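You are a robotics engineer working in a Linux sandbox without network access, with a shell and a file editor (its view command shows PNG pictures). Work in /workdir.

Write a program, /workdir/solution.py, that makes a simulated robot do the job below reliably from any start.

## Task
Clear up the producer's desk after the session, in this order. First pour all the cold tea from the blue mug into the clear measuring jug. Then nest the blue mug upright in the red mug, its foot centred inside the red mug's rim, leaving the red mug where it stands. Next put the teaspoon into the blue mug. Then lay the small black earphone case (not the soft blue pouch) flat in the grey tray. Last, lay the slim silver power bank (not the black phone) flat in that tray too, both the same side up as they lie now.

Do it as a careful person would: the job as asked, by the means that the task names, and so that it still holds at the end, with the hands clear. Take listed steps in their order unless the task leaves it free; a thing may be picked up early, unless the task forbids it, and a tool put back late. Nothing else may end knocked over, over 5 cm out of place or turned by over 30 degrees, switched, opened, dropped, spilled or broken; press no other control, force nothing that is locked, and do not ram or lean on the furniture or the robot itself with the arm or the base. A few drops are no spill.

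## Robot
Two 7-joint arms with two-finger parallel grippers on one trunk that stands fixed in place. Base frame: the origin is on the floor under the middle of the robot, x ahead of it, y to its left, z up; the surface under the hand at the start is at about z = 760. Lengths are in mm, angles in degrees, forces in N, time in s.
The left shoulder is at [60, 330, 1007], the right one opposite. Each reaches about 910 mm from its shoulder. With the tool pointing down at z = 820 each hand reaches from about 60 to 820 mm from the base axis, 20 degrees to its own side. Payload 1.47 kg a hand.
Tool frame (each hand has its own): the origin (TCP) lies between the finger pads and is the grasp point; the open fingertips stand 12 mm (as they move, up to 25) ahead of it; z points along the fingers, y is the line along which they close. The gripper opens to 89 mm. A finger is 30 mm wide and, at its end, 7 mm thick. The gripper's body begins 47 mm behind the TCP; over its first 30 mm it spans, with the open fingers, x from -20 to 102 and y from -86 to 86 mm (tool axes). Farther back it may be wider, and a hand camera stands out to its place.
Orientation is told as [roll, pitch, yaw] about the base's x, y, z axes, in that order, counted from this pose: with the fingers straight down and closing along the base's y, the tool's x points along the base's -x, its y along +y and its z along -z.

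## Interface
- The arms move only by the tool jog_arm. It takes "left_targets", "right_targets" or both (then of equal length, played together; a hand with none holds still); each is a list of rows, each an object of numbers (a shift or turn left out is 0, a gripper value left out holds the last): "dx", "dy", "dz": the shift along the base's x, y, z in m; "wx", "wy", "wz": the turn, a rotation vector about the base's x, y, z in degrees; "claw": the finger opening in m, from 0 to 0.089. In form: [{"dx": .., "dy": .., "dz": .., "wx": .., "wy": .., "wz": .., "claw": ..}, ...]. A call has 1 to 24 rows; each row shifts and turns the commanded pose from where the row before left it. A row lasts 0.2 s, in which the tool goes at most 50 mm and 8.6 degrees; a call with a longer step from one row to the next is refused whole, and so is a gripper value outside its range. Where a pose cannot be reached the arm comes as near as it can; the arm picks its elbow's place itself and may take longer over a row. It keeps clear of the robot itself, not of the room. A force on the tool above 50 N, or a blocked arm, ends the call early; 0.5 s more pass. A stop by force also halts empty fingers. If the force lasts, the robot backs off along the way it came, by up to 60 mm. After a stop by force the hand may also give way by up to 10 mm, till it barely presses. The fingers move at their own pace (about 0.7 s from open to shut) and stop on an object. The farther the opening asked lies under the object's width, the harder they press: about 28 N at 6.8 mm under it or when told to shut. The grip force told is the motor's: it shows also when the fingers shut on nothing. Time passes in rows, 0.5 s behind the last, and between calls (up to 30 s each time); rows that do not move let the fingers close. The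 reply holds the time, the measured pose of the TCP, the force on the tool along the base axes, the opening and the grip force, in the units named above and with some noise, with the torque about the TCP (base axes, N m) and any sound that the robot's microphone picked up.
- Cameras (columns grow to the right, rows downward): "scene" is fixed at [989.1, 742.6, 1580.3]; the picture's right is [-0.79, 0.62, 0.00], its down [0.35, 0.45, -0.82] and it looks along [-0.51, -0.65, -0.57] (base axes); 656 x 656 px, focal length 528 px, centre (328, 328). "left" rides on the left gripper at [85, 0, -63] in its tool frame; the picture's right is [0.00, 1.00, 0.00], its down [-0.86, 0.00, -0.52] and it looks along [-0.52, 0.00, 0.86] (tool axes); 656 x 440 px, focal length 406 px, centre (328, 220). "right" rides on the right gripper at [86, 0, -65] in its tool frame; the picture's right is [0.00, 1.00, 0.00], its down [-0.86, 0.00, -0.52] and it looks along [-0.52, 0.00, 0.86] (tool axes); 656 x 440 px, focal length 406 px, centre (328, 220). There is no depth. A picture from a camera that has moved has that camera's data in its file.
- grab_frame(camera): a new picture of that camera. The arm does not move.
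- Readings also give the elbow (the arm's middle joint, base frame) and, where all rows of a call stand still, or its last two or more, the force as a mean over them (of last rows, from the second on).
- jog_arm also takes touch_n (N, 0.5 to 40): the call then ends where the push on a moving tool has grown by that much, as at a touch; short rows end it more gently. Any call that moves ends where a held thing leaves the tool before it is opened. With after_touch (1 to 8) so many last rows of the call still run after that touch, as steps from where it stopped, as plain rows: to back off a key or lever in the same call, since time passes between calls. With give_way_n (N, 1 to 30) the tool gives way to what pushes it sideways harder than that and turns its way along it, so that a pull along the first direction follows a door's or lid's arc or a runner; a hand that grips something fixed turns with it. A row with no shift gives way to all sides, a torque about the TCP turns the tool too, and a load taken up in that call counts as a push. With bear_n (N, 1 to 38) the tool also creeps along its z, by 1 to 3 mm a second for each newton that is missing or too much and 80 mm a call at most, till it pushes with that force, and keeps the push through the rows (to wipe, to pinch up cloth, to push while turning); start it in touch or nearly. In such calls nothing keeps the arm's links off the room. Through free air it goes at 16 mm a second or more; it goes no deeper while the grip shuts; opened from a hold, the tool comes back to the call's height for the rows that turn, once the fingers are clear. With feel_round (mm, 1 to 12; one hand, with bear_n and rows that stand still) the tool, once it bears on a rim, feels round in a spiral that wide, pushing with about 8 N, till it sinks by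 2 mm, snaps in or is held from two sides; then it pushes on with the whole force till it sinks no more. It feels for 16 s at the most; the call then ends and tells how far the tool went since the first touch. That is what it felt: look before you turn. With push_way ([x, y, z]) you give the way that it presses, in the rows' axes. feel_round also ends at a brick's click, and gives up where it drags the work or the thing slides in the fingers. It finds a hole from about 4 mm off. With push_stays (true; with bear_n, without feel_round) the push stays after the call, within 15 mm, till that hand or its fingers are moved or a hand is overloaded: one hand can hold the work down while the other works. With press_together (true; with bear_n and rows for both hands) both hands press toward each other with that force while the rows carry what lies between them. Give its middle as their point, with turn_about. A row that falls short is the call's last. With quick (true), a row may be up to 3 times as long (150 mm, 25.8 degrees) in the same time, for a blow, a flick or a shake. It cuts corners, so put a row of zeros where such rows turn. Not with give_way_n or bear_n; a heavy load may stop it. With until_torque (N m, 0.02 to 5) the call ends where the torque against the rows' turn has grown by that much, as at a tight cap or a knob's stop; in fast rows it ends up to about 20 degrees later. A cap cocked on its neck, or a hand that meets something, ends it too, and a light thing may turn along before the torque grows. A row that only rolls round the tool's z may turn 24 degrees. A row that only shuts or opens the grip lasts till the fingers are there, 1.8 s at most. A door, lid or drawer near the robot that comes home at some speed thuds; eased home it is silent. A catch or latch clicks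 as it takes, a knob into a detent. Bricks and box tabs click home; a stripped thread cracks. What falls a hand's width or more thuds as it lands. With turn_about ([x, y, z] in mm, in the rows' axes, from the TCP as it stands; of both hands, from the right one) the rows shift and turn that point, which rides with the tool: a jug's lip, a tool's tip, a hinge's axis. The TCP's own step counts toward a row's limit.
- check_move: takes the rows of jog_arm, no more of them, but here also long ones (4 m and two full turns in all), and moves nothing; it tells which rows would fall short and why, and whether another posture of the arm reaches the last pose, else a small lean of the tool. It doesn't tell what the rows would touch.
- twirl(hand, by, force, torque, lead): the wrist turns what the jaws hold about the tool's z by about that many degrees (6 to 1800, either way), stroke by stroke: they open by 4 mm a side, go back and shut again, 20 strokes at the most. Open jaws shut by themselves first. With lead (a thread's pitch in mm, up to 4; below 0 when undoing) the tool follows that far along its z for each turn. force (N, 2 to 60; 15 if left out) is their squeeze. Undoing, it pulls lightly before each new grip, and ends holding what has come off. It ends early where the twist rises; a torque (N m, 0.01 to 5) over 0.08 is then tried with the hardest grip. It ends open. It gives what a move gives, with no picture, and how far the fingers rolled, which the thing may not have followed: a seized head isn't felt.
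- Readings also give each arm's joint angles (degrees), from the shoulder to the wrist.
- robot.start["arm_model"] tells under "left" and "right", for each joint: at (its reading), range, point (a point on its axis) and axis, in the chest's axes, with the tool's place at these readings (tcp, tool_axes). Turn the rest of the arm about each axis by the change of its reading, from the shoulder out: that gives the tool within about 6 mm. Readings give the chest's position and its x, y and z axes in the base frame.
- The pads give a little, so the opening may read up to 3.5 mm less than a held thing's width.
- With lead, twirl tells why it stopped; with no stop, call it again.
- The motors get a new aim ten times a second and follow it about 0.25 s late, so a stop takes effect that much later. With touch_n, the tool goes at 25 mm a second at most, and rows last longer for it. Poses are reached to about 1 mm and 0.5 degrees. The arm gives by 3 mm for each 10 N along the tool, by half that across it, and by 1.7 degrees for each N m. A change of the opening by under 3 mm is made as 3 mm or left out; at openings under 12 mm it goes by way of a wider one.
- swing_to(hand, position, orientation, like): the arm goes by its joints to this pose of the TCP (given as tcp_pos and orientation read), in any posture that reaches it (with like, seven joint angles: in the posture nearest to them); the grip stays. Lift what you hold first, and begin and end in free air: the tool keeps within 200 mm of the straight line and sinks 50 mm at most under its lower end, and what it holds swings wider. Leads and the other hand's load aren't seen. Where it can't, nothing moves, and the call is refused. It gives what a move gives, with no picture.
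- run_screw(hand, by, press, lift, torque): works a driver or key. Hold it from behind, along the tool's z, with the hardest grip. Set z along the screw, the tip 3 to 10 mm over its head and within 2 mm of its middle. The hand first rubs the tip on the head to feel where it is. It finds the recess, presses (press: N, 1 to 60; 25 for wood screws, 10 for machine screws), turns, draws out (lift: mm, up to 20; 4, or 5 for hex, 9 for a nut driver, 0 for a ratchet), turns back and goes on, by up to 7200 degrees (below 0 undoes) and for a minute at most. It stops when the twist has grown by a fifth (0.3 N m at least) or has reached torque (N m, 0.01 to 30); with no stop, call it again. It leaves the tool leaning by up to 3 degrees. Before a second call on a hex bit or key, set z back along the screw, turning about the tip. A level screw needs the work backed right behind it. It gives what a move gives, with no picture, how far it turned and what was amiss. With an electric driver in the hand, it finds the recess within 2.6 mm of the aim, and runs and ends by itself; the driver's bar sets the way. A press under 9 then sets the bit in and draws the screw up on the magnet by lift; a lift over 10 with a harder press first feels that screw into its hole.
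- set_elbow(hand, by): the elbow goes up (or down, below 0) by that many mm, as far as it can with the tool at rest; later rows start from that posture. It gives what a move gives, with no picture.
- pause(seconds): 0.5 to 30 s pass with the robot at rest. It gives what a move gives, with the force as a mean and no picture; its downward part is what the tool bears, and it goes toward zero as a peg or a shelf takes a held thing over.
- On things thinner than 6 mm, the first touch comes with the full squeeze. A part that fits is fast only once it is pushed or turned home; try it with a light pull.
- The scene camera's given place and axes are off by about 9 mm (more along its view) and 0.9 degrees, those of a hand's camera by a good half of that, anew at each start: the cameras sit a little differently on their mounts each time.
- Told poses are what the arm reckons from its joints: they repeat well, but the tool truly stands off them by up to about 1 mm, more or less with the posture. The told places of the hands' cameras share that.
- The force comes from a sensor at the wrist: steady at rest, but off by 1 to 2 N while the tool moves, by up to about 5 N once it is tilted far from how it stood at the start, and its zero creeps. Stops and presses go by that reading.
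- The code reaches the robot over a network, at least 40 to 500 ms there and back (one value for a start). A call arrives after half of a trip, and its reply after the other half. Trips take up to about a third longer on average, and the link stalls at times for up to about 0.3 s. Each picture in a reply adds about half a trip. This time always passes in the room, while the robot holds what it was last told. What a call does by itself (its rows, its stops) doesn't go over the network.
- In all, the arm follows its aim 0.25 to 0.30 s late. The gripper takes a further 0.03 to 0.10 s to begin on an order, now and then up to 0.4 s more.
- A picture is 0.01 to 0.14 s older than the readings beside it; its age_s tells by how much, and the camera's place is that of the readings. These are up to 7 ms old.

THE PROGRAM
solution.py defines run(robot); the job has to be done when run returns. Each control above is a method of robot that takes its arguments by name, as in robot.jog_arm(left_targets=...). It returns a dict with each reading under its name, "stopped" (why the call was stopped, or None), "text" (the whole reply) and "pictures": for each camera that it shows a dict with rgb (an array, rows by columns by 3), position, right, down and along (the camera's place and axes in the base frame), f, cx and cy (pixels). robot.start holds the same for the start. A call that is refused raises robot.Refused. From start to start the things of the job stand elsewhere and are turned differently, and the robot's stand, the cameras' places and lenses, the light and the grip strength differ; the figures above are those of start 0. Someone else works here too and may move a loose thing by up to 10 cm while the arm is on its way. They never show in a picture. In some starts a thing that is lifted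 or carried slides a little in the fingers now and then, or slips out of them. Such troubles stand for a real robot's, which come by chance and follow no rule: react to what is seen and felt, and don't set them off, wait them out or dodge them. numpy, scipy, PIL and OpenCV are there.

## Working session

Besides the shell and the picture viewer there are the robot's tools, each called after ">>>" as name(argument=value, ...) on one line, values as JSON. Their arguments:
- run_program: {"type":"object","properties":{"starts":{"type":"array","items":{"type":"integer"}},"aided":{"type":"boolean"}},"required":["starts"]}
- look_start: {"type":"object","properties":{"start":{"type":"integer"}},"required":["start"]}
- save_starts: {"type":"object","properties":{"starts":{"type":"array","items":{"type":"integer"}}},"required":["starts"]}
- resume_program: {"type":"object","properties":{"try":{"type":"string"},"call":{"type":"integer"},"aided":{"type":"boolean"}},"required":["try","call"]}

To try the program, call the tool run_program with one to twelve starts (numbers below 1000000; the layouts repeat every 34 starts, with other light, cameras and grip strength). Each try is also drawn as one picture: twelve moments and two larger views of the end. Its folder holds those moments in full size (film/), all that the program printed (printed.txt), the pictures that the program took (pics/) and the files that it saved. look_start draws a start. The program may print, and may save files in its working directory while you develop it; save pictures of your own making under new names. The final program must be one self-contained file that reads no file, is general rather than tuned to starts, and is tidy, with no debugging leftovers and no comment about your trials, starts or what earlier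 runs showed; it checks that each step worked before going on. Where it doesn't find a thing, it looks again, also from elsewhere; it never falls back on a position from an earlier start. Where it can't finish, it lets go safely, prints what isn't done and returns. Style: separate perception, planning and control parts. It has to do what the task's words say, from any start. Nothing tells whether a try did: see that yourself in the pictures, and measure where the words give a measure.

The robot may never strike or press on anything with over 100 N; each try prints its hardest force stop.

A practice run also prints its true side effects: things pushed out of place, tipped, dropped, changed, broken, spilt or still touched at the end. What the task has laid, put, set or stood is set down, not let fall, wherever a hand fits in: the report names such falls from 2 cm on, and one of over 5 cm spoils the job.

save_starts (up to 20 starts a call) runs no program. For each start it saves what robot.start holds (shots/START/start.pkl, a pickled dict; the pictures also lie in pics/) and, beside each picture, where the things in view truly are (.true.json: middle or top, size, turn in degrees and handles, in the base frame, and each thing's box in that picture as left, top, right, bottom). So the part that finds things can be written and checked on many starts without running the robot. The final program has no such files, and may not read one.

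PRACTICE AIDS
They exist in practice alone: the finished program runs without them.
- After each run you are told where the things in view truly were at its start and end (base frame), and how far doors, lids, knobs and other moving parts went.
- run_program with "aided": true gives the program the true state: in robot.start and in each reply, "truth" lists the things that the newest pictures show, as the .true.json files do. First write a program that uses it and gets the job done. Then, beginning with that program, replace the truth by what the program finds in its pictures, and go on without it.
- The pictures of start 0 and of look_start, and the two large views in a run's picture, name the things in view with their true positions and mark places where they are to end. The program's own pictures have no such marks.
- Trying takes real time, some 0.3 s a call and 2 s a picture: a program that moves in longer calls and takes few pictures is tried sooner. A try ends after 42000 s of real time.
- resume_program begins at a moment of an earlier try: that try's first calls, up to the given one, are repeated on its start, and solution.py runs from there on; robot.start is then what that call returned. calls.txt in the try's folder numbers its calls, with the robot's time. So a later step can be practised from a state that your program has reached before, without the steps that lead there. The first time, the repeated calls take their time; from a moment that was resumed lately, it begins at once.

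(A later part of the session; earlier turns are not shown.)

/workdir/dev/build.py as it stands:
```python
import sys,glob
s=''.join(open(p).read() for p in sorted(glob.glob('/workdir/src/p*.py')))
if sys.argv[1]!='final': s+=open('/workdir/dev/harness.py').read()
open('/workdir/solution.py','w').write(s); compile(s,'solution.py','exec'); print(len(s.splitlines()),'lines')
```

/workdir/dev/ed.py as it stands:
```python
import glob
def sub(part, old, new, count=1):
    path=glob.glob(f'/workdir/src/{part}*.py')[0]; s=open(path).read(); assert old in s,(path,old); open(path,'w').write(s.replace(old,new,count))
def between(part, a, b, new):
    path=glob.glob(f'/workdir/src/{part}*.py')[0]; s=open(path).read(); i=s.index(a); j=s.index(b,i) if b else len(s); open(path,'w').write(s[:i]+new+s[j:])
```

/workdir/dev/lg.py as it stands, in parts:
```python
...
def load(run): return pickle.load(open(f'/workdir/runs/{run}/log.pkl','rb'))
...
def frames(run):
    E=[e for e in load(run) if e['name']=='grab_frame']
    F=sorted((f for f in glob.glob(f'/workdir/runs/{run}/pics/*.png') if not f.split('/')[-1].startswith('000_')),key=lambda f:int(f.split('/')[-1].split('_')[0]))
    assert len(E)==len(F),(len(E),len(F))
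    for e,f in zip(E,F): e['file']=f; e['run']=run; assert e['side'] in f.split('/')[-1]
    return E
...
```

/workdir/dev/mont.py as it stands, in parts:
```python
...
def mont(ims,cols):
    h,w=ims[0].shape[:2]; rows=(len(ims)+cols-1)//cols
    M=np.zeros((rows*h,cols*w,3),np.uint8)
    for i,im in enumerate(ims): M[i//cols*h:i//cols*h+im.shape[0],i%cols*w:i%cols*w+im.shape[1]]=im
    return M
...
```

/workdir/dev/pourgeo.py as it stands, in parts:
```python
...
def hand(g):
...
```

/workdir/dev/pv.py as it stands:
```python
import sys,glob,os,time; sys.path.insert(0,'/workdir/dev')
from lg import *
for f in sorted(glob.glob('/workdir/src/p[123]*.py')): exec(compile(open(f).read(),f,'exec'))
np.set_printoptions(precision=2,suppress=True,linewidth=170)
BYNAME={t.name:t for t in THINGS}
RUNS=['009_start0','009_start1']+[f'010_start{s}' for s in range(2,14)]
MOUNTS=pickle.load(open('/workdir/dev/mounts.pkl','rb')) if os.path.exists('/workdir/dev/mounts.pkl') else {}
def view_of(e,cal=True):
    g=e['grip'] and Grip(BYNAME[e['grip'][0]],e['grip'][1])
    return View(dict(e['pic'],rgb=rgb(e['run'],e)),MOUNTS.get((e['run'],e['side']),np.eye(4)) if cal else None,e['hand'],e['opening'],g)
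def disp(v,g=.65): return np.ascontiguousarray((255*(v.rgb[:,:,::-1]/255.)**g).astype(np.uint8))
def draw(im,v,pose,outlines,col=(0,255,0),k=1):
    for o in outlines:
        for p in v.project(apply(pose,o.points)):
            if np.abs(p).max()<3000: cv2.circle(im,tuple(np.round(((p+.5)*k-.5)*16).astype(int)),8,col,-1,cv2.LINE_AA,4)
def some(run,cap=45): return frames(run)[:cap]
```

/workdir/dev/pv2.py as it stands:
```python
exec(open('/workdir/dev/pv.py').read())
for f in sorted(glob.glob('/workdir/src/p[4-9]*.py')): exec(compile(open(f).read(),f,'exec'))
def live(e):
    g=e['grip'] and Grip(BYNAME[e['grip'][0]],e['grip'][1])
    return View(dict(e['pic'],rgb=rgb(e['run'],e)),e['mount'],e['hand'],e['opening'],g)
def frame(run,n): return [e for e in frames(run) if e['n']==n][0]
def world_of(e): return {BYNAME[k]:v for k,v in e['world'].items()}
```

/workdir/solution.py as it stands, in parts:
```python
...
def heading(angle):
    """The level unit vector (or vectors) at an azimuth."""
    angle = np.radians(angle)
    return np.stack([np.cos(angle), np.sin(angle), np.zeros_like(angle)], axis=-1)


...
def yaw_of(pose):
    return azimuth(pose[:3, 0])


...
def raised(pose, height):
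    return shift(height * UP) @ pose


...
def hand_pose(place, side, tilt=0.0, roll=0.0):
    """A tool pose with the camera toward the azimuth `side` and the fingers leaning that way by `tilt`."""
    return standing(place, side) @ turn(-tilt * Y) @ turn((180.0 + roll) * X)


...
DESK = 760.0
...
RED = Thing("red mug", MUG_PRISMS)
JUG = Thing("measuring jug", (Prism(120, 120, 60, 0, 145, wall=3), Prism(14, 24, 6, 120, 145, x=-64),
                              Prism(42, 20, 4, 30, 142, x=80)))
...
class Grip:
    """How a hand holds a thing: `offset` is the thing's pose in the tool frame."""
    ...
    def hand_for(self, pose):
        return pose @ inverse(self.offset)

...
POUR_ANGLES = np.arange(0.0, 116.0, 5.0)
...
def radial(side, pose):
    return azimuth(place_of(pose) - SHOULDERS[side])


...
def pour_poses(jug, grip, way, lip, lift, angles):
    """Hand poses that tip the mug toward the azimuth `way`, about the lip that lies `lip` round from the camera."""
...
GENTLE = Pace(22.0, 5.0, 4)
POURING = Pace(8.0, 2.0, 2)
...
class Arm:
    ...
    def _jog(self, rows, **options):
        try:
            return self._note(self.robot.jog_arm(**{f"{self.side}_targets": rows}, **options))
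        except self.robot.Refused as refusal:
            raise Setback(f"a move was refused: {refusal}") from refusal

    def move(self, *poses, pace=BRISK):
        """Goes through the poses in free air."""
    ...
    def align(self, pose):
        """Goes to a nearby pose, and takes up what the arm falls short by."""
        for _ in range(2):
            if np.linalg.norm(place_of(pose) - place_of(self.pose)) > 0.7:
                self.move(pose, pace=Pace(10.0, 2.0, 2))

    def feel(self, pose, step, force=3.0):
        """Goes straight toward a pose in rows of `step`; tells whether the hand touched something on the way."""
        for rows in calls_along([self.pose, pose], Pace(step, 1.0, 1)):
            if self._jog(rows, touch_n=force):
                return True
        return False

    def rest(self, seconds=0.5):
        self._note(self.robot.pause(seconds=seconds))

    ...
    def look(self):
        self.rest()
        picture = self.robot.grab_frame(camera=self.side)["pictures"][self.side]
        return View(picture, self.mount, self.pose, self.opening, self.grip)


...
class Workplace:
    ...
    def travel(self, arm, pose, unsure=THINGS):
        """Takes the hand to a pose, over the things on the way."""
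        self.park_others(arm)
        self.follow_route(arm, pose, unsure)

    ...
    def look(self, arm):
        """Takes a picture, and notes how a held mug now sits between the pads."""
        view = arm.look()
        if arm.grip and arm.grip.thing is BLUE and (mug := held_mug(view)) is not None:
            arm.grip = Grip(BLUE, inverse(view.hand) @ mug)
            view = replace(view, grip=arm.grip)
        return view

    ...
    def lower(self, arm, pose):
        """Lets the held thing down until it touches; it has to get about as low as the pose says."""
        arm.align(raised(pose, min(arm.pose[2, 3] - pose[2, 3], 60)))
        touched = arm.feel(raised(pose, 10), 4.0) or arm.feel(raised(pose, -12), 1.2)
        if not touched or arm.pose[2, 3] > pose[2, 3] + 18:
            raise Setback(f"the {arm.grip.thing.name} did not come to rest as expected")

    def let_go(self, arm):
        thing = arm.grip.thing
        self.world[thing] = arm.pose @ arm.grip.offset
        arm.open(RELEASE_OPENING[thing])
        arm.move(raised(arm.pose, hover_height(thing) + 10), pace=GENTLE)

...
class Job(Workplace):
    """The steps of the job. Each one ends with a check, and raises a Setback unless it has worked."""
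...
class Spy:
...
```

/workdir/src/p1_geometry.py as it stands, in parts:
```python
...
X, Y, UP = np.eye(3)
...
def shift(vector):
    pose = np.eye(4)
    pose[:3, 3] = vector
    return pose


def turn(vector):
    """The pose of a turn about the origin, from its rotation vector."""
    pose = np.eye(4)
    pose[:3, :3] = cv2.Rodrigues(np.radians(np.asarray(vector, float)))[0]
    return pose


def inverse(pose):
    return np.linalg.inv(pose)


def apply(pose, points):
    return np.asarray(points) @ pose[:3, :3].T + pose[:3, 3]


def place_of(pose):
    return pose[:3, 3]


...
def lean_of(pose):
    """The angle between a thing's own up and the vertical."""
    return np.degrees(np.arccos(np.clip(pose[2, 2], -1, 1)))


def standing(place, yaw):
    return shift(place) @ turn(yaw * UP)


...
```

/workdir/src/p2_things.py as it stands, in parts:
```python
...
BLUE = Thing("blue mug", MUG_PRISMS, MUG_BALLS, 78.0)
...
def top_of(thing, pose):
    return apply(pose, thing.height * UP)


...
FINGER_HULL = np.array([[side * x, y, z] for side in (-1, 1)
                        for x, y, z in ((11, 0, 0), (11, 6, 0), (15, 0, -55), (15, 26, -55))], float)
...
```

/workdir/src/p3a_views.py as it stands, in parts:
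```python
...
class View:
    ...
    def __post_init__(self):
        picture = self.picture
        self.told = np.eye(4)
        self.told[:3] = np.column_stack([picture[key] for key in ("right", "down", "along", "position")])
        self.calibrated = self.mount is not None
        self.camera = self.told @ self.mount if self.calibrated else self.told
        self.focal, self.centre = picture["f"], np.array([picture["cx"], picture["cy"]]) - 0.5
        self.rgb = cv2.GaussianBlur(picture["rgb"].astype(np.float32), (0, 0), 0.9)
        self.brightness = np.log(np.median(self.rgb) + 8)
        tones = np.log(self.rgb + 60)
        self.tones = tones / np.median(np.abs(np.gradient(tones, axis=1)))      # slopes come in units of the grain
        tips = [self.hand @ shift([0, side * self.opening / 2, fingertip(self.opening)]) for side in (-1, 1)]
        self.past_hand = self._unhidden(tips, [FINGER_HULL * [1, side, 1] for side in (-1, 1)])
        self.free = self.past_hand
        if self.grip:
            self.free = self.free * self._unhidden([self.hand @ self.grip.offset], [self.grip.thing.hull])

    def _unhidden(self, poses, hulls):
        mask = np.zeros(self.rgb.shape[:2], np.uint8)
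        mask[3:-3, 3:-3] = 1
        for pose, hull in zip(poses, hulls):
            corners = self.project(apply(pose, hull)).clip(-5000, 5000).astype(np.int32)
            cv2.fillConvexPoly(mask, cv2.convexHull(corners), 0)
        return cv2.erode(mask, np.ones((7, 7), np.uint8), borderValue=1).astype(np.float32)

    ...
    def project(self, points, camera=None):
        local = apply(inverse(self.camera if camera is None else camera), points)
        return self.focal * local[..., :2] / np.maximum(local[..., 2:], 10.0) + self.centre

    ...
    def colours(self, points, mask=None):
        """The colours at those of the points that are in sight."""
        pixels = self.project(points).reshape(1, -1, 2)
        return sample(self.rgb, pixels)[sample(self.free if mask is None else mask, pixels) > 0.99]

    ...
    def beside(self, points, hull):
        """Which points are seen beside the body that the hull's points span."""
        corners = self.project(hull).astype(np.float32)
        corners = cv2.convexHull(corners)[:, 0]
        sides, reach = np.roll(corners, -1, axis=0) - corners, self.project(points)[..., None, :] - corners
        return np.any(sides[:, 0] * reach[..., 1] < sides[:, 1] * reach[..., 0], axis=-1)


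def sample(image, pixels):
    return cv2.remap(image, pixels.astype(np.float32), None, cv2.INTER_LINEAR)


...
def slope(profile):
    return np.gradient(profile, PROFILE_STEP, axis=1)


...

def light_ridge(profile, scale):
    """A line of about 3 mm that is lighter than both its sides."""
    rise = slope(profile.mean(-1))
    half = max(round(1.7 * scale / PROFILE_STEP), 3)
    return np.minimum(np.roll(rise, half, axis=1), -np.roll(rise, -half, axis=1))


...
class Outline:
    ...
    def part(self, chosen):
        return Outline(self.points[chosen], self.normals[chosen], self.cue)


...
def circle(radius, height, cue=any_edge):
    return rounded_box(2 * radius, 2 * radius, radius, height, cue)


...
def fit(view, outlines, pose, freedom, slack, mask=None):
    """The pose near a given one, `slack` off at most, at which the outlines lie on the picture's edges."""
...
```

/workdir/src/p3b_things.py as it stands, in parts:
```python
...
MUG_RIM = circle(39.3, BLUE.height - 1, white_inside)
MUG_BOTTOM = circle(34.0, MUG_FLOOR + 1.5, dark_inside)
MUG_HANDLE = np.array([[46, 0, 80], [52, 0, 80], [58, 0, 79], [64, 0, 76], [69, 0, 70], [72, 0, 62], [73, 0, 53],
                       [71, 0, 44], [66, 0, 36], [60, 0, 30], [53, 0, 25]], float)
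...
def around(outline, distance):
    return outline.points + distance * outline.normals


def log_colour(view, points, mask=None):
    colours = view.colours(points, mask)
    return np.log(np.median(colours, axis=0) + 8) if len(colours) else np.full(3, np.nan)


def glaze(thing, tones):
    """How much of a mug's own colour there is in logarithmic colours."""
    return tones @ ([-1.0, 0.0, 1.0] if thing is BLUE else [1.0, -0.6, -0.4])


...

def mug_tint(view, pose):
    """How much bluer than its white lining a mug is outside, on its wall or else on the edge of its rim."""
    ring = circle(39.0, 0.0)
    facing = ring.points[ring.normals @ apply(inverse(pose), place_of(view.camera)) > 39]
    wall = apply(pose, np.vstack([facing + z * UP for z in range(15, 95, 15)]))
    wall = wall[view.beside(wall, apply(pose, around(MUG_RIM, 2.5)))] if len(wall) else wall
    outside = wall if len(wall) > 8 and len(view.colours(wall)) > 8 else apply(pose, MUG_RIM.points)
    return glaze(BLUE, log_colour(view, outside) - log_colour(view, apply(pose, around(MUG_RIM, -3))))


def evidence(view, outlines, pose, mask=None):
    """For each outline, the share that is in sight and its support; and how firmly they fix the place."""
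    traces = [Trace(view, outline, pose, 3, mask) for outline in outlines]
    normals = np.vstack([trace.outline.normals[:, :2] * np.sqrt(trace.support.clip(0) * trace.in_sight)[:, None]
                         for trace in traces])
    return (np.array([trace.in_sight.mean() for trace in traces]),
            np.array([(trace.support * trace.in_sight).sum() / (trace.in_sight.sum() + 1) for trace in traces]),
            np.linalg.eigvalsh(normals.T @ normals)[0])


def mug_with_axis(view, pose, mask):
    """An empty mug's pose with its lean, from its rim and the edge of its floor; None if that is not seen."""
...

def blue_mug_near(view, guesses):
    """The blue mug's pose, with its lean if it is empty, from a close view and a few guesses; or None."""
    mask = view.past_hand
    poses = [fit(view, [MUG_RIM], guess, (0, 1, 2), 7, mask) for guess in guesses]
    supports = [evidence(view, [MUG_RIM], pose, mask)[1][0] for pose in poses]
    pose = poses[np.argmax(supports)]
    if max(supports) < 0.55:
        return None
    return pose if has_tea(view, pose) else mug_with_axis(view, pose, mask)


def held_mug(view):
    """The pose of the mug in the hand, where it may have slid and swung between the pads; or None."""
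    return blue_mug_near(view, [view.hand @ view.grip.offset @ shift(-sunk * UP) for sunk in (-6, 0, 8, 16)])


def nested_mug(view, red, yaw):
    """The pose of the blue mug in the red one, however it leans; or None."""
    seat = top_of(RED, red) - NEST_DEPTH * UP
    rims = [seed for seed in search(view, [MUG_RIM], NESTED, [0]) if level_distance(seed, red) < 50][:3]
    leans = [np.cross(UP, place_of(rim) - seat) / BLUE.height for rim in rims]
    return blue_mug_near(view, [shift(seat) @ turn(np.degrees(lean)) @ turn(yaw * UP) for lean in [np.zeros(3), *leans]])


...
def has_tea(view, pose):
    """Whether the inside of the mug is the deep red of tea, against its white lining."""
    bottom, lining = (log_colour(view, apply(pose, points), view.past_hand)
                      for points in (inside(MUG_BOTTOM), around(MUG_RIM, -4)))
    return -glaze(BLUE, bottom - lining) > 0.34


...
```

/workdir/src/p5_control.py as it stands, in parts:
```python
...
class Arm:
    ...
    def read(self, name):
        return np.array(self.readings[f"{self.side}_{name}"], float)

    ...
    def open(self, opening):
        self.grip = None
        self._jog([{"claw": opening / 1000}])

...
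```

View /workdir/dev/v.png

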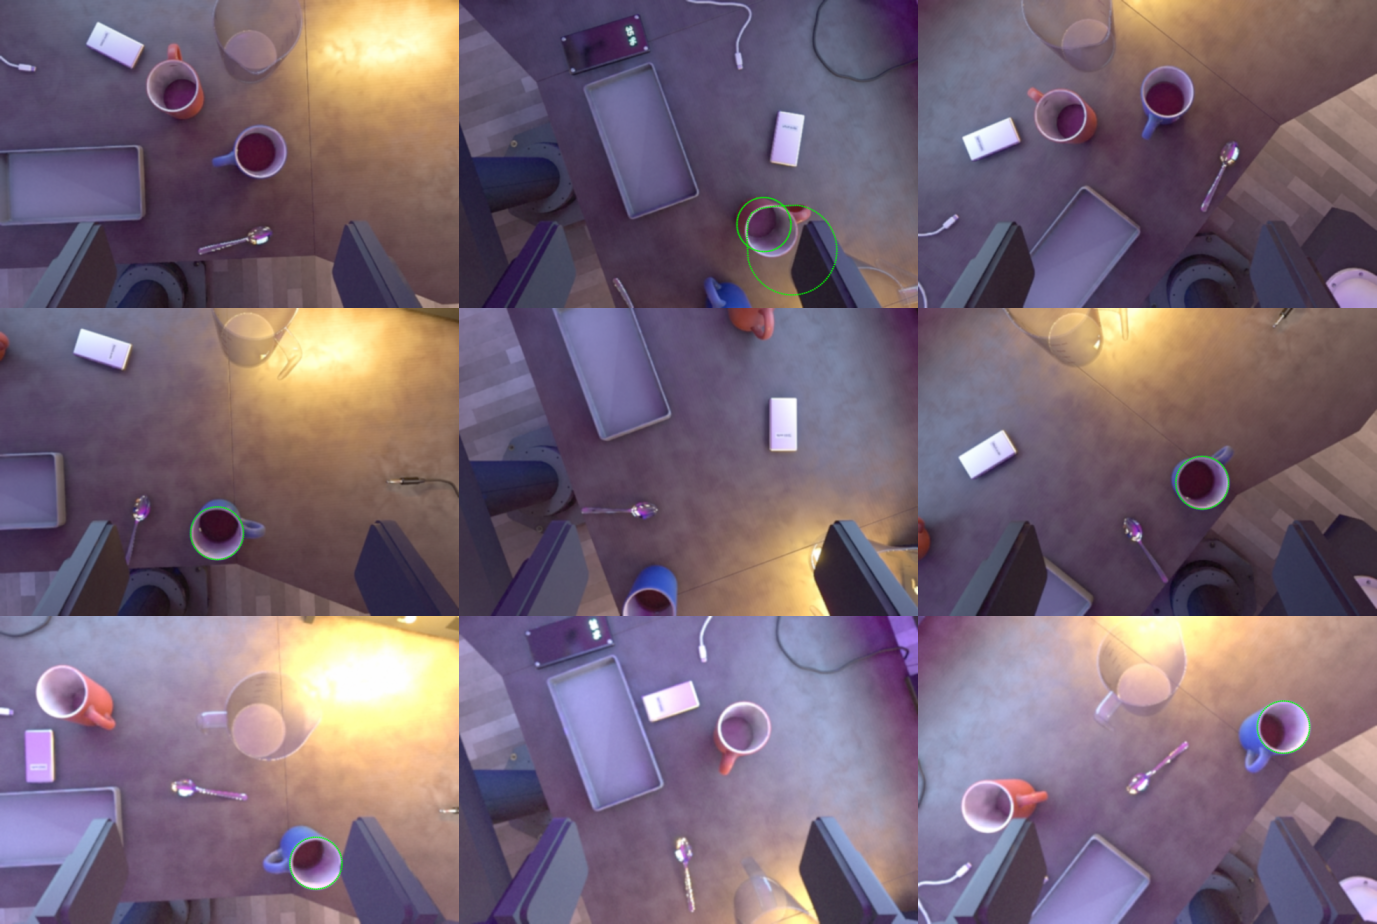

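```bash
cd /workdir; export OMP_NUM_THREADS=1 OPENBLAS_NUM_THREADS=1; python - <<'E'
exec(open('/workdir/dev/ed.py').read())
sub('p3b','''MUG_HANDLE =''','''MUG_FOOT = circle(38.5, 5.0)
MUG_HANDLE =''')
between('p3b','def held_mug(','def nested_mug(','''def swung_mug(view):
    """The pose of a held mug that has swung so far that its foot shows beside its rim; or None."""
    mask, best, pose = view.past_hand, 0.45, None
    for swing in range(-60, 61, 4):
        guess = view.hand @ turn(swing * Y) @ view.grip.offset
        foot = MUG_FOOT.part(view.beside(apply(guess, MUG_FOOT.points), apply(guess, around(MUG_RIM, 3)))
                             & (MUG_FOOT.normals @ apply(inverse(guess), place_of(view.camera)) > 39))
        if len(foot.points) > 10:
            guess = fit(view, [MUG_RIM, foot], fit(view, [MUG_RIM], guess, (0, 1, 2), 7, mask), range(5), 3, mask)
            in_sight, support, _ = evidence(view, [MUG_RIM, foot], guess, mask)
            if in_sight.min() > 0.3 and support[0] > 0.55 and support.mean() > best:
                best, pose = support.mean(), guess
    return pose


def held_mug(view):
    """The pose of the mug in the hand, where it may have slid and swung between the pads; or None."""
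    pose = swung_mug(view)
    if pose is not None:
        return pose
    return blue_mug_near(view, [view.hand @ turn(swing * Y) @ view.grip.offset @ shift(-sunk * UP)
                                for swing, sunk in ((0, -6), (0, 0), (0, 8), (0, 16), (-15, 0), (15, 0))])


''')
E
cat > dev/t.py <<'E'
exec(open('/workdir/dev/pv2.py').read())
ims=[]
for run in ['012_start21','010_start2','010_start4','010_start7','010_start10','012_start19','012_start22']:
  for e in frames(run):
    if e['grip'] and e['grip'][0]=='blue mug' and 'blue mug' in e['true']:
        v=live(e) if run[:3]>'010' else view_of(e)
        t0=time.time(); p=held_mug(v); q=swung_mug(v); T,tl=e['true']['blue mug']
        print(run[4:],e['n'],'true',tl,'est',None if p is None else round(lean_of(p),1),'swung' if q is not None else '', None if p is None else (apply(p,[19,0,47.3])-apply(T,[19,0,47.3])).round(1),'%.1fs'%(time.time()-t0))
        if p is not None and (q is not None or tl>5) and len(ims)<6 and e['n'] not in (84,88,92,96,108,112):
            im=disp(v); draw(im,v,p,[MUG_RIM,MUG_FOOT,MUG_BOTTOM]); ims.append(cv2.resize(im,None,fx=.7,fy=.7,interpolation=cv2.INTER_AREA))
cv2.imwrite('/workdir/dev/v.png',mont(ims,3))
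E
python dev/t.py
```

```text
start21 68 true 0 est 17.8 swung [  5.8 -13.1  -7.2] 0.6s
start21 72 true 0 est 12.2 swung [ 8.3  2.2 -6.5] 0.6s
start21 80 true 33 est None  None 0.8s
start21 84 true 33 est None  None 0.7s
start21 88 true 33 est None  None 0.7s
start21 92 true 33 est None  None 0.8s
start21 96 true 33 est None  None 0.8s
start21 104 true 33 est None  None 0.7s
start21 108 true 33 est None  None 0.9s
start21 112 true 33 est None  None 0.7s
start21 116 true 33 est None  None 0.8s
start21 121 true 33 est None  None 0.8s
start21 129 true 32 est None  None 0.8s
start21 132 true 32 est None  None 0.8s
start2 75 true 1 est 15.3 swung [  3.  -11.8  -7.3] 0.5s
start2 90 true 7 est 6.0  [0.2 0.5 1. ] 0.7s
start2 94 true 7 est 20.1 swung [12.2  5.3 -3.4] 0.5s
start4 61 true 4 est 15.2  [ 5.9 -3.9  1.9] 0.6s
start4 76 true 6 est 26.4 swung [ 19.4   5.8 -11.2] 0.6s
start4 80 true 6 est 24.9 swung [17.2  5.5 -7.6] 0.6s
start7 56 true 0 est 13.6 swung [ 9.2 -3.  -3. ] 0.5s
start7 71 true 6 est 12.6 swung [ 5.1  2.6 -5.2] 0.5s
start7 75 true 6 est 21.2 swung [13.2  4.8 -5.3] 0.5s
start10 76 true 0 est 11.2 swung [ 6.  -6.1  3.6] 0.6s
start10 91 true 5 est 4.3  [1.  1.  0.8] 0.8s
start10 95 true 5 est 4.2  [0.5 0.5 0.3] 0.7s
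start19 65 true 0 est 15.0  [-9.2 -7.   3.1] 0.6s
start19 70 true 0 est 15.0  [-9.  -6.9  3.8] 0.6s
start19 78 true 2 est 1.6  [ 1.1  1.1 -0.2] 0.7s
start19 84 true 1 est 1.5  [-0.1 -0.5 -0.1] 0.7s
start19 89 true 1 est 0.2  [0.2 0.3 0.4] 0.7s
start19 97 true 1 est 0.1  [-0.3 -0.3  0.3] 0.8s
start22 71 true 1 est 15.0 swung [ 9.2  7.  -4.6] 0.5s
start22 75 true 1 est 15.7 swung [ 9.2  8.8 -7.1] 0.5s
start22 83 true 1 est 17.8 swung [ 9.3 11.4 -8.3] 0.5s
start22 88 true 0 est 1.4  [-2.   2.  -1.6] 0.8s
start22 93 true 1 est 0.2  [-2.3  2.9 -2.4] 0.7s
start22 102 true 1 est 0.3  [-1.5  2.8 -1.3] 0.7s
```

View /workdir/dev/v.png

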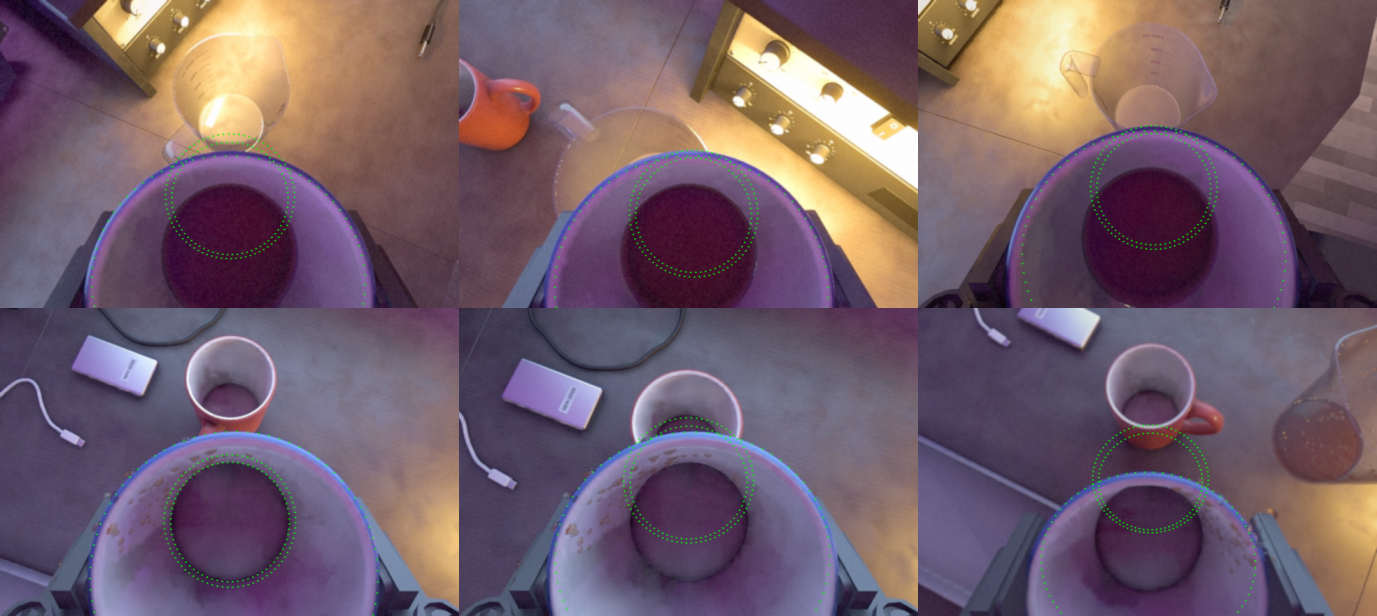

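```bash
cd /workdir; export OMP_NUM_THREADS=1 OPENBLAS_NUM_THREADS=1; python - <<'E'
exec(open('/workdir/dev/ed.py').read())
sub('p3a','''def light_ridge(''','''def blue_inside(profile, _):
    return slope(profile[..., 0] - profile[..., 2])


def light_ridge(''')
sub('p3b','circle(38.5, 5.0)','circle(38.5, 5.0, blue_inside)')
between('p3b','def blue_mug_near(','def nested_mug(','''def best_rim(view, guesses):
    """The pose, turned as one of the guesses, at which a mug's rim fits a close view best; or None."""
    poses = [fit(view, [MUG_RIM], guess, (0, 1, 2), 7, view.past_hand) for guess in guesses]
    supports = [evidence(view, [MUG_RIM], pose, view.past_hand)[1][0] for pose in poses]
    return poses[np.argmax(supports)] if max(supports) > 0.55 else None


def swung_mug(view, rim):
    """The pose of a held mug that has swung so far that its blue wall shows beyond its rim; or None."""
    mask, best, pose = view.past_hand, 0.4, None
    pivot = standing(top_of(BLUE, rim), 0.0)
    for swing in range(-40, 61, 4):
        guess = pivot @ turn(swing * view.hand[:3, 1]) @ inverse(pivot) @ rim
        guess = fit(view, [MUG_RIM], guess, (0, 1, 2), 7, mask)
        foot = MUG_FOOT.part(view.beside(apply(guess, MUG_FOOT.points), apply(guess, around(MUG_RIM, 5)))
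                             & (MUG_FOOT.normals @ apply(inverse(guess), place_of(view.camera)) > 39))
        if len(foot.points) > 10 and mug_tint(view, guess, mask) > 0.35:
            guess = fit(view, [MUG_RIM, foot], guess, range(5), 4, mask)
            in_sight, support, _ = evidence(view, [MUG_RIM, foot], guess, mask)
            if in_sight.min() > 0.3 and support.min() > best:
                best, pose = support.min(), guess
    return pose


def held_mug(view):
    """The pose of the mug in the hand, where it may have slid and swung between the pads; or None."""
    expected = view.hand @ view.grip.offset @ shift(BLUE.height * UP)
    across = apply(inverse(expected), place_of(expected) + view.hand[:3, 1])
    rim = best_rim(view, [expected @ shift(slid * np.cross(UP, across) - sunk * UP) @ turn(swing * across)
                          @ shift(-BLUE.height * UP) for swing, slid, sunk in product((0, 25), (0, -10, 10), (-5, 2, 10))])
    if rim is None:
        return None
    if (swung := swung_mug(view, rim)) is not None:
        return swung
    if has_tea(view, rim):
        return best_rim(view, [shift(top_of(BLUE, rim) - place_of(expected)) @ view.hand @ view.grip.offset])
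    return mug_with_axis(view, rim, view.past_hand)


''')
sub('p3b','''    return blue_mug_near(view, [shift(seat) @ turn(np.degrees(lean)) @ turn(yaw * UP) for lean in [np.zeros(3), *leans]])
''','''    rim = best_rim(view, [shift(seat) @ turn(np.degrees(lean)) @ turn(yaw * UP) for lean in [np.zeros(3), *leans]])
    return None if rim is None else mug_with_axis(view, rim, view.past_hand)
''')
between('p3b','def mug_tint(','def evidence(','''def mug_tint(view, pose, mask=None):
    """How much bluer than its white lining a mug is outside, on its wall or else on the edge of its rim."""
    ring = circle(39.0, 0.0)
    facing = ring.points[ring.normals @ apply(inverse(pose), place_of(view.camera)) > 39]
    wall = apply(pose, np.vstack([facing + z * UP for z in range(15, 95, 15)]))
    wall = wall[view.beside(wall, apply(pose, around(MUG_RIM, 2.5)))] if len(wall) else wall
    outside = wall if len(wall) > 8 and len(view.colours(wall, mask)) > 8 else apply(pose, MUG_RIM.points)
    return glaze(BLUE, log_colour(view, outside, mask) - log_colour(view, apply(pose, around(MUG_RIM, -3)), mask))


''')
E
cat > dev/evalheld.py <<'E'
exec(open('/workdir/dev/pv2.py').read())
ims=[]; errs=[]; ts=[]
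runs=[d.split('/')[-2] for d in sorted(glob.glob('/workdir/runs/*/log.pkl'))]; runs=[r for r in runs if r[:3]>=sys.argv[2]][int(sys.argv[1])::2]
for run in runs:
  for e in frames(run):
    if e['grip'] and e['grip'][0]=='blue mug' and 'blue mug' in e['true']:
        v=live(e) if run[:3]>'010' else view_of(e)
        t0=time.time(); p=held_mug(v); ts.append(time.time()-t0); T,tl=e['true']['blue mug']
        d=None if p is None else (apply(p,[19,0,47.3])-apply(T,[19,0,47.3])).round(1)
        if p is None or abs(lean_of(p)-tl)>1.6 or tl>9 or np.linalg.norm(d)>5:
            print(run[4:],e['n'],e['stack'][-1],'true',tl,'est',None if p is None else round(lean_of(p),1),d)
            if len(ims)<6 and e['n'] not in (84,88,92,96,108,112,116,121,129):
                im=disp(v); p is None or draw(im,v,p,[MUG_RIM,MUG_FOOT,MUG_BOTTOM]); ims.append(cv2.resize(im,None,fx=.6,fy=.6,interpolation=cv2.INTER_AREA))
print(len(ts),'frames, %.1f s each'%np.mean(ts))
if ims: cv2.imwrite(f'/workdir/dev/v{sys.argv[1]}.png',mont(ims,3))
E
python dev/evalheld.py 0 009 > dev/o0.txt & python dev/evalheld.py 1 009; wait; cat dev/o0.txt
```

```text
start3 76 approach true 1 est None None
start3 91 approach true 2 est 0.4 [-0.3 -0.3  0.8]
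start5 55 approach true 0 est 0.2 [-0.8 -3.4  4.3]
start7 56 approach true 0 est 2.5 [0.1 3.2 9.3]
start15 64 approach true 0 est None None
start15 170 nest true 1 est None None
start16 72 pour true 0 est 0.2 [ 3.3 -0.4 -5.3]
start18 75 approach true 0 est 0.3 [-1.  -2.4  9.2]
start18 80 pour true 1 est 2.8 [ 0.5 -2.1 12.3]
start20 71 approach true 0 est 1.6 [ 3.5 -0.7  3.7]
start20 75 pour true 0 est 1.8 [3.5 0.1 5.1]
start20 83 pour true 1 est None None
start22 75 pour true 1 est 0.3 [ 1.1  3.5 -6.6]
61 frames, 0.4 s each
start10 76 approach true 0 est 1.6 [ 0.6  2.  14.6]
start12 69 approach true 2 est 0.3 [-2.4 -1.   2.4]
start12 84 approach true 1 est None None
start4 61 approach true 4 est 0.2 [-7.5  3.1 23.6]
start14 133 pour true 0 est 0.1 [-1.5 -1.7  9.3]
start14 72 pour true 2 est 0.1 [1.3 0.4 2.9]
start21 80 pour true 33 est None None
start21 84 approach true 33 est None None
start21 88 approach true 33 est None None
start21 92 approach true 33 est None None
start21 96 pour true 33 est None None
start21 104 pour true 33 est None None
start21 108 approach true 33 est None None
start21 112 approach true 33 est None None
start21 116 approach true 33 est None None
start21 121 pour true 33 est None None
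start21 129 pour true 32 est None None
start21 132 recover true 32 est None None
59 frames, 0.4 s each
```

```bash
cd /workdir; export OMP_NUM_THREADS=1 OPENBLAS_NUM_THREADS=1; cat > dev/t.py <<'E'
exec(open('/workdir/dev/pv2.py').read())
e=frame('012_start21',84); v=live(e); g=v.hand@v.grip.offset; T=e['true']['blue mug'][0]; c=apply(T,[19,0,47.3])
p=turn(33*v.hand[:3,1])@g; p=shift(c-apply(p,[19,0,47.3]))@p
print('rim moved',inverse(v.hand)[:3,:3]@(top_of(BLUE,p)-top_of(BLUE,g)))
q=fit(v,[MUG_RIM],p,(0,1,2),5,v.past_hand); print(place_of(q)-place_of(p),evidence(v,[MUG_RIM],q,v.past_hand),mug_tint(v,p,v.past_hand))
im=cv2.resize(disp(v),None,fx=1.5,fy=1.5); draw(im,v,p,[MUG_RIM,MUG_FOOT,MUG_BOTTOM],k=1.5); draw(im,v,q,[MUG_RIM],(0,0,255),k=1.5)
e=frame('012_start18',80); v=live(e); im2=cv2.resize(disp(v),None,fx=1.5,fy=1.5); draw(im2,v,held_mug(v),[MUG_RIM],(0,0,255),k=1.5); draw(im2,v,v.hand@v.grip.offset,[MUG_RIM],k=1.5)
cv2.imwrite('/workdir/dev/v.png',np.hstack([im[170:,130:860],im2[170:,130:860]]))
E
python dev/t.py
```

```text
rim moved [ 0.19 -0.04  0.96]
[-0.35  2.76 -4.14] (array([0.29]), array([0.48]), np.float64(2.98034817598749)) 0.4832935333251953
```

View /workdir/dev/v.png

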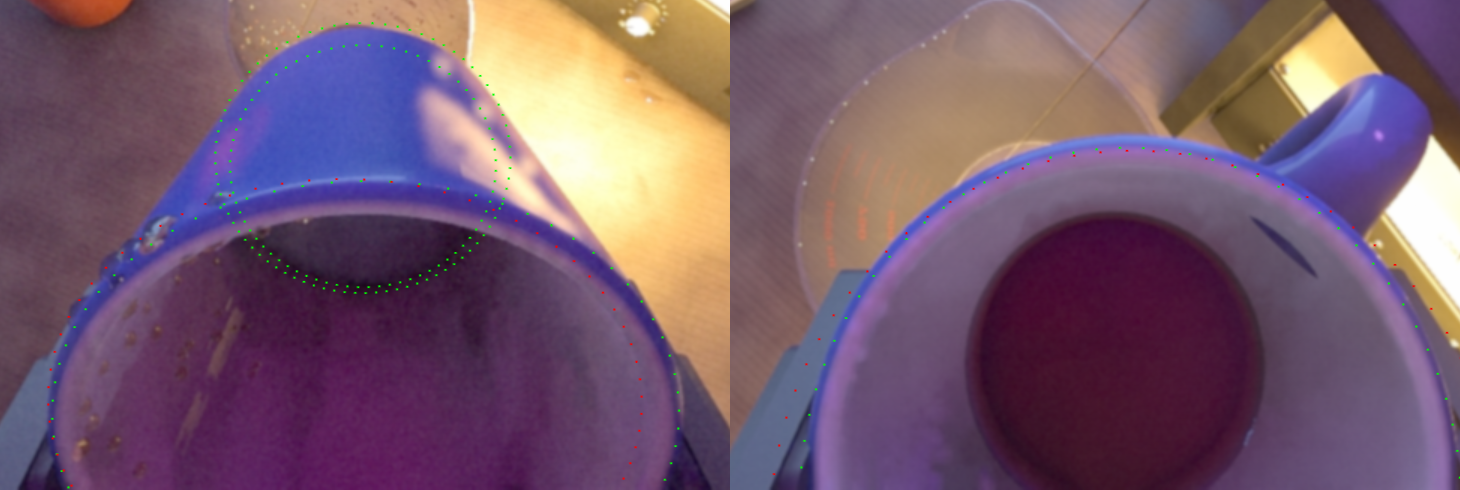

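```bash
cd /workdir; export OMP_NUM_THREADS=1 OPENBLAS_NUM_THREADS=1; python - <<'E'
exec(open('/workdir/dev/ed.py').read())
sub('p3a','''def blue_inside(profile, _):
    return slope(profile[..., 0] - profile[..., 2])


''','')
sub('p3a','''        self.past_hand = self._unhidden(tips, [FINGER_HULL * [1, side, 1] for side in (-1, 1)])
        self.free = self.past_hand
        if self.grip:
            self.free = self.free * self._unhidden([self.hand @ self.grip.offset], [self.grip.thing.hull])
''','''        self.free = self.near = self._unhidden(tips, [FINGER_HULL * [1, side, 1] for side in (-1, 1)])
        if self.grip:       # `free` is where the desk shows; `near` is where a mug at the fingers does
            self.free = self.free * self._unhidden([self.hand @ self.grip.offset], [self.grip.thing.hull])
            self.near = self._unhidden([], [])
''')
sub('p3a','self.past_hand','self.near',9)
sub('p3b','circle(38.5, 5.0, blue_inside)','circle(38.5, 5.0)')
between('p3b','def swung_mug(','def nested_mug(','''def swung_mug(view):
    """The rough pose of a held mug that has swung so far that its blue wall shows beyond its rim; or None."""
    def blue_step(outline, pose):
        """How much bluer the picture is just inside an outline than just outside, on the camera's side."""
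        outline = outline.part(outline.normals @ pose[:3, :3].T @ view.hand[:3, 0] > 0.6 * view.hand[:3, 0] @ np.cross(
            view.hand[:3, 1], pose[:3, 2]) * np.sign(view.hand[:3, 0] @ np.cross(view.hand[:3, 1], pose[:3, 2])))
        spots = np.array([apply(pose, around(outline, distance)) for distance in (-5, -3, -1, 1, 3, 5)])
        tints = glaze(BLUE, np.log(sample(view.rgb, view.project(spots)) + 8))
        return np.median(tints[:3].mean(axis=0) - tints[3:].mean(axis=0))

    return None


''')
between('p3b','def swung_mug(','def nested_mug(','''def blue_step(view, outline, pose):
    """How much bluer the picture is just inside the upper arc of an outline than just outside it."""
    rows = view.project(apply(pose, outline.points))[:, 1]
    arc = outline.part(rows < np.percentile(rows, 25))
    spots = np.array([apply(pose, around(arc, distance)) for distance in (-5, -3, -1, 1, 3, 5)])
    tints = glaze(BLUE, np.log(sample(view.rgb, view.project(spots)) + 8))
    return np.median(tints[:3].mean(axis=0) - tints[3:].mean(axis=0))


def swung_mug(view):
    """The rough pose of a held mug that has swung so far that its blue wall shows beyond its rim; or None."""
    expected = inverse(view.hand) @ view.hand @ view.grip.offset
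    best, pose = 0.0, None
    for swing, slid in product(range(-30, 61, 2), range(-18, 19, 3)):
        pivot = shift(top_of(BLUE, expected))
        guess = view.hand @ shift(slid * X) @ pivot @ turn(swing * Y) @ inverse(pivot) @ expected
        rim, foot = (view.project(apply(guess, outline.points))[:, 1].min() for outline in (MUG_RIM, MUG_FOOT))
        if 10 < foot < rim - 25:
            steps = blue_step(view, MUG_FOOT, guess), -blue_step(view, MUG_RIM, guess)
            if min(steps) > 0.3 and sum(steps) > best:
                best, pose = sum(steps), guess
    return pose


def held_mug(view):
    """The pose of the mug in the hand, where it may have slid and swung between the pads; or None."""
    if (swung := swung_mug(view)) is not None:
        return swung
    expected = view.hand @ view.grip.offset
    rim = best_rim(view, [shift(slid * view.hand[:3, 0]) @ expected @ shift(-sunk * UP)
                          for slid, sunk in ((0, -6), (0, 0), (0, 8), (0, 16), (-9, 0), (9, 0))])
    return rim if rim is None or has_tea(view, rim) else mug_with_axis(view, rim, view.near)


''')
sub('p3b','expected = inverse(view.hand) @ view.hand @ view.grip.offset\n    best, pose = 0.0, None','expected, best, pose = view.grip.offset, 0.0, None\n    pivot = shift(top_of(BLUE, expected))')
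sub('p3b','        pivot = shift(top_of(BLUE, expected))\n        guess','        guess')
sub('p3b','view.past_hand','view.near',99)
sub('p3b','def mug_tint(view, pose, mask=None):','def mug_tint(view, pose):')
sub('p3b','view.colours(wall, mask)','view.colours(wall)')
sub('p3b','log_colour(view, outside, mask) - log_colour(view, apply(pose, around(MUG_RIM, -3)), mask))','log_colour(view, outside) - log_colour(view, apply(pose, around(MUG_RIM, -3))))')
E
sed -i 's/past_hand/near/g' dev/*.py; python dev/evalheld.py 0 009 > dev/o0.txt & python dev/evalheld.py 1 009; wait; cat dev/o0.txt; python - <<'E'
import json,glob
d=json.load(open(glob.glob('/workdir/shots/0/pics/*scene*.true.json')[0])); d=d if isinstance(d,list) else d.get('things',d.get('truth'))
print([ (t['name'],t.get('size')) for t in d if t['name'] in('mug','soft pouch')])
E
```

```text
start3 76 approach true 1 est 15.9 [ 6.1 -6.3 -6. ]
start3 91 approach true 2 est 18.0 [ 8.8  1.2 -4.6]
start3 95 confirm true 2 est 18.0 [ 8.4  0.9 -7.6]
start5 55 approach true 0 est 18.0 [  4.6   4.2 -10. ]
start7 56 approach true 0 est 23.9 [  6.8  -5.1 -11.1]
start7 75 confirm true 6 est 17.9 [ 4.8  2.7 -9.2]
start15 69 pour true 0 est 19.9 [ 2.9  4.2 -6.1]
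start16 67 approach true 1 est 22.0 [ 6.1  2.7 -0.5]
start16 72 pour true 0 est 22.0 [6.4 3.5 3.8]
start18 80 pour true 1 est 16.0 [6.  3.7 5.8]
start18 88 pour true 1 est 17.9 [ 7.   4.8 -0.6]
start18 99 nest true 1 est 15.8 [8.7 3.6 2.6]
start20 71 approach true 0 est 13.9 [ 6.5 -6.5  0.9]
start20 75 pour true 0 est 13.9 [ 6.4 -5.4  4.3]
start20 83 pour true 1 est 13.9 [ 6.2 -4.9  4. ]
start20 88 approach true 1 est 16.1 [9.5 2.4 2.7]
61 frames, 0.2 s each
start0 60 approach true 3 est 16.0 [ 6.7  3.  -5.2]
start10 76 approach true 0 est 20.0 [ 3.7 -4.1  0.7]
start10 95 confirm true 5 est 16.0 [4.6 1.6 0.4]
start12 69 approach true 2 est 12.1 [ 2.5  3.3 -6.2]
start12 84 approach true 1 est 11.9 [ 3.9  3.2 -6.3]
start4 61 approach true 4 est 14.2 [ 1.2 -1.  -4.2]
start4 80 confirm true 6 est 11.9 [  0.1  -1.  -10.1]
start6 74 approach true 3 est 16.1 [ 7.2  2.5 -4.8]
start14 129 approach true 0 est 22.0 [6.2 2.5 0.7]
start14 133 pour true 0 est 20.0 [4.9 1.1 2.7]
start14 68 approach true 1 est 22.1 [6.5 3.7 2.8]
start14 72 pour true 2 est 0.1 [1.6 0.6 1.8]
start19 65 approach true 0 est 14.0 [6.5 1.8 0.5]
start19 70 pour true 0 est 14.0 [5.5 1.3 4.1]
start19 78 pour true 2 est 13.8 [3.8 1.1 3.7]
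start19 84 approach true 1 est 11.9 [ 4.4 -0.7  0.1]
start21 72 pour true 0 est 18.1 [ 3.3  2.4 -6.7]
start21 80 pour true 33 est 34.0 [-1.5 -1.1 -1.3]
start21 84 approach true 33 est 34.0 [-2.  -0.9 -1.1]
start21 88 approach true 33 est 34.0 [-2.1 -0.7 -0.5]
start21 92 approach true 33 est 34.0 [-1.8 -0.8 -0.9]
start21 96 pour true 33 est 34.2 [-1.7 -1.4 -0.7]
start21 104 pour true 33 est 33.7 [-1.7 -1.3 -1.2]
start21 108 approach true 33 est 34.1 [-2.1 -1.3 -1.3]
start21 112 approach true 33 est 33.9 [-1.4 -1.3 -0.9]
start21 116 approach true 33 est 33.9 [-1.3 -1.5 -1. ]
start21 121 pour true 33 est 14.1 [-10.5  21.6  -5.7]
start21 129 pour true 32 est 14.1 [-10.4  21.4  -5.9]
start21 132 recover true 32 est 18.1 [-7.  15.9 -4.8]
59 frames, 0.2 s each
[('mug', [116.0, 78.0, 95.0]), ('mug', [116.0, 78.0, 95.0])]
```

```bash
cd /workdir; export OMP_NUM_THREADS=1 OPENBLAS_NUM_THREADS=1; python - <<'E'
exec(open('/workdir/dev/ed.py').read())
between('p3b','def blue_step(','def held_mug(','''def upper_tints(view, pose, height, distances):
    """How blue the picture is beside the upper arc of a ring round a mug, at some distances out from its wall."""
    ring = circle(39.0, height)
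    rows = view.project(apply(pose, ring.points))[:, 1]
    spots = np.array([apply(pose, around(ring.part(rows < np.percentile(rows, 25)), distance)) for distance in distances])
    return np.median(glaze(BLUE, np.log(sample(view.rgb, view.project(spots)) + 8)), axis=1).mean()


def swung_mug(view):
    """The rough pose of a held mug that has swung so far that its blue wall shows beyond its rim; or None."""
    expected, best, pose = view.grip.offset, 0.0, None
    pivot = shift(top_of(BLUE, expected))
    for swing, slid in product(range(-30, 61, 2), range(-15, 16, 3)):
        guess = view.hand @ shift(slid * X) @ pivot @ turn(swing * Y) @ inverse(pivot) @ expected
        rim, foot = (view.project(apply(guess, ring.points))[:, 1].min() for ring in (MUG_RIM, MUG_BOTTOM))
        if 20 < foot < rim - 40:
            wall = min(upper_tints(view, guess, height, (-1, -3, -5) if height < 10 else (0,)) for height in (5, 50, 85))
            steps = (wall - upper_tints(view, guess, 5, (1, 3, 5)), wall - upper_tints(view, guess, 94, (-1, -3, -5)))
            if min(steps) > 0.25 and sum(steps) > best:
                best, pose = sum(steps), guess
    return pose


''')
sub('p3b','MUG_FOOT = circle(38.5, 5.0)\n','')
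E
sed -i 's/MUG_FOOT,//' dev/evalheld.py; python dev/evalheld.py 0 009 > dev/o0.txt & python dev/evalheld.py 1 009; wait; cat dev/o0.txt
python dev/build.py dev; cat >> solution.py <<'E'

def run(robot):
    spy = Spy(robot); job = Job(spy); spy.job = job; arm = job.arms['right']
    for s, a in job.arms.items(): a.swing(job.parks[s])
    arm.look(); job.world = {t: v[0] for t, v in STATE['known'].items() if t in (BLUE, JUG, RED)}
    def state():
        arm.rest(); p, tl = STATE['T'][BLUE]; return p, tl
    for n, (a, d, tilt, lip, under) in enumerate([(0, 23, 40, 45, 12), (0, 23, 40, 0, 12), (-7, 29, 40, 0, 12), (0, 23, 40, 0, 1.5), (-7, 29, 40, 0, 1.5), (-11, 32, 40, 0, 1.5), (-4, 31, 30, 0, 1.5), (0, 23, 40, 0, 1.5)]):
        home = standing([*place_of(STATE['known'][BLUE][0])[:2], DESK], yaw_of(STATE['known'][BLUE][0])); job.world[BLUE] = home
        local = hand_pose((95 - d) * UP + a * heading(-165), -165, tilt); grasp = home @ local
        arm.open(89); job.travel(arm, raised(grasp, 70)); arm.look(); arm.align(raised(grasp, 62))
        if arm.feel(grasp, 4.0): print('touch', arm.pose[2, 3] - grasp[2, 3])
        arm._jog([{'claw': (78.5 - under) / 1000}]); arm.rest(); arm.grip = Grip(BLUE, inverse(arm.pose) @ home)
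        arm.move(raised(arm.pose, 45), pace=GENTLE)
        way = radial('right', job.world[JUG]) + (90 if n == 0 else 30)
        poses = pour_poses(job.world[JUG], arm.grip, way, lip, 0 if n == 0 else 45, POUR_ANGLES)[:None if n == 0 else 20]
        job.travel(arm, poses[0]); t0 = state()[1]
        arm.move(*poses[1:], pace=POURING); arm.rest(2.0); t1 = state()[1]
        arm.move(*[raised(p, 40) for p in poses[::-1]], pace=GENTLE); p, t2 = state()
        print((a, d, tilt, lip, under), 'N', arm.read('finger_force'), 'gap', arm.opening, 'tilts', t0, t1, t2, flush=True)
        g = turn(t2 * arm.pose[:3, 1]) @ arm.pose @ arm.grip.offset; g = shift(apply(p, [19, 0, 47.3]) - apply(g, [19, 0, 47.3])) @ g
        if t2 > 5: arm.grip = Grip(BLUE, inverse(arm.pose) @ g)
        pose = arm.grip.hand_for(home); job.travel(arm, raised(pose, 45)); job.lower(arm, pose); job.let_go(arm); arm.look()
E
sed -i 's/^def run(robot):\n    spy/&/' solution.py; python -c "import solution"
```

```text
start11 56 approach true 1 est 21.9 [ 3.5 -4.2 -0.7]
start5 55 approach true 0 est 20.0 [  4.3   3.8 -11.9]
start7 56 approach true 0 est 23.9 [  6.8  -5.1 -11.1]
start15 64 approach true 0 est 22.2 [  4.9  -5.1 -11. ]
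start15 69 pour true 0 est 21.9 [ 2.5  3.8 -7.9]
start16 67 approach true 1 est 22.0 [ 6.1  2.7 -0.5]
start16 72 pour true 0 est 24.0 [5.6 2.8 3. ]
start20 75 pour true 0 est 19.9 [ 4.8 -3.4  1.3]
start22 71 approach true 1 est 24.1 [  7.6   5.2 -13.4]
start22 75 pour true 1 est 24.1 [  5.9   8.2 -12.9]
61 frames, 0.5 s each
start0 45 approach true 0 est 18.1 [  3.5  -2.2 -11.3]
start10 76 approach true 0 est 22.0 [ 3.1 -3.4 -0.1]
start12 69 approach true 2 est 16.1 [  1.6   2.7 -10.5]
start4 61 approach true 4 est 18.2 [ 2.3 -1.5 -6.1]
start6 59 approach true 0 est 21.8 [  6.5   3.1 -10.8]
start14 129 approach true 0 est 24.0 [ 5.4  1.9 -0.2]
start14 133 pour true 0 est 22.0 [4.1 0.6 1.9]
start14 68 approach true 1 est 24.1 [5.7 3.1 1.9]
start14 72 pour true 2 est 21.9 [6.  3.5 1. ]
start19 65 approach true 0 est 18.0 [ 5.1  1.  -1.5]
start19 70 pour true 0 est 18.0 [4.1 0.5 2. ]
start21 72 pour true 0 est 22.1 [ 4.5  2.9 -8.7]
start21 80 pour true 33 est 34.0 [-1.5 -1.1 -1.3]
start21 84 approach true 33 est 34.0 [-2.  -0.9 -1.1]
start21 88 approach true 33 est 34.0 [-2.1 -0.7 -0.5]
start21 92 approach true 33 est 34.0 [-1.8 -0.8 -0.9]
start21 96 pour true 33 est 34.2 [-1.7 -1.4 -0.7]
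start21 104 pour true 33 est 33.7 [-1.7 -1.3 -1.2]
start21 108 approach true 33 est 32.1 [-1.5 -1.   0.3]
start21 112 approach true 33 est 33.9 [-1.4 -1.3 -0.9]
start21 116 approach true 33 est 33.9 [-1.3 -1.5 -1. ]
start21 121 pour true 33 est None None
start21 129 pour true 32 est None None
start21 132 recover true 32 est None None
59 frames, 0.5 s each
1822 lines
```

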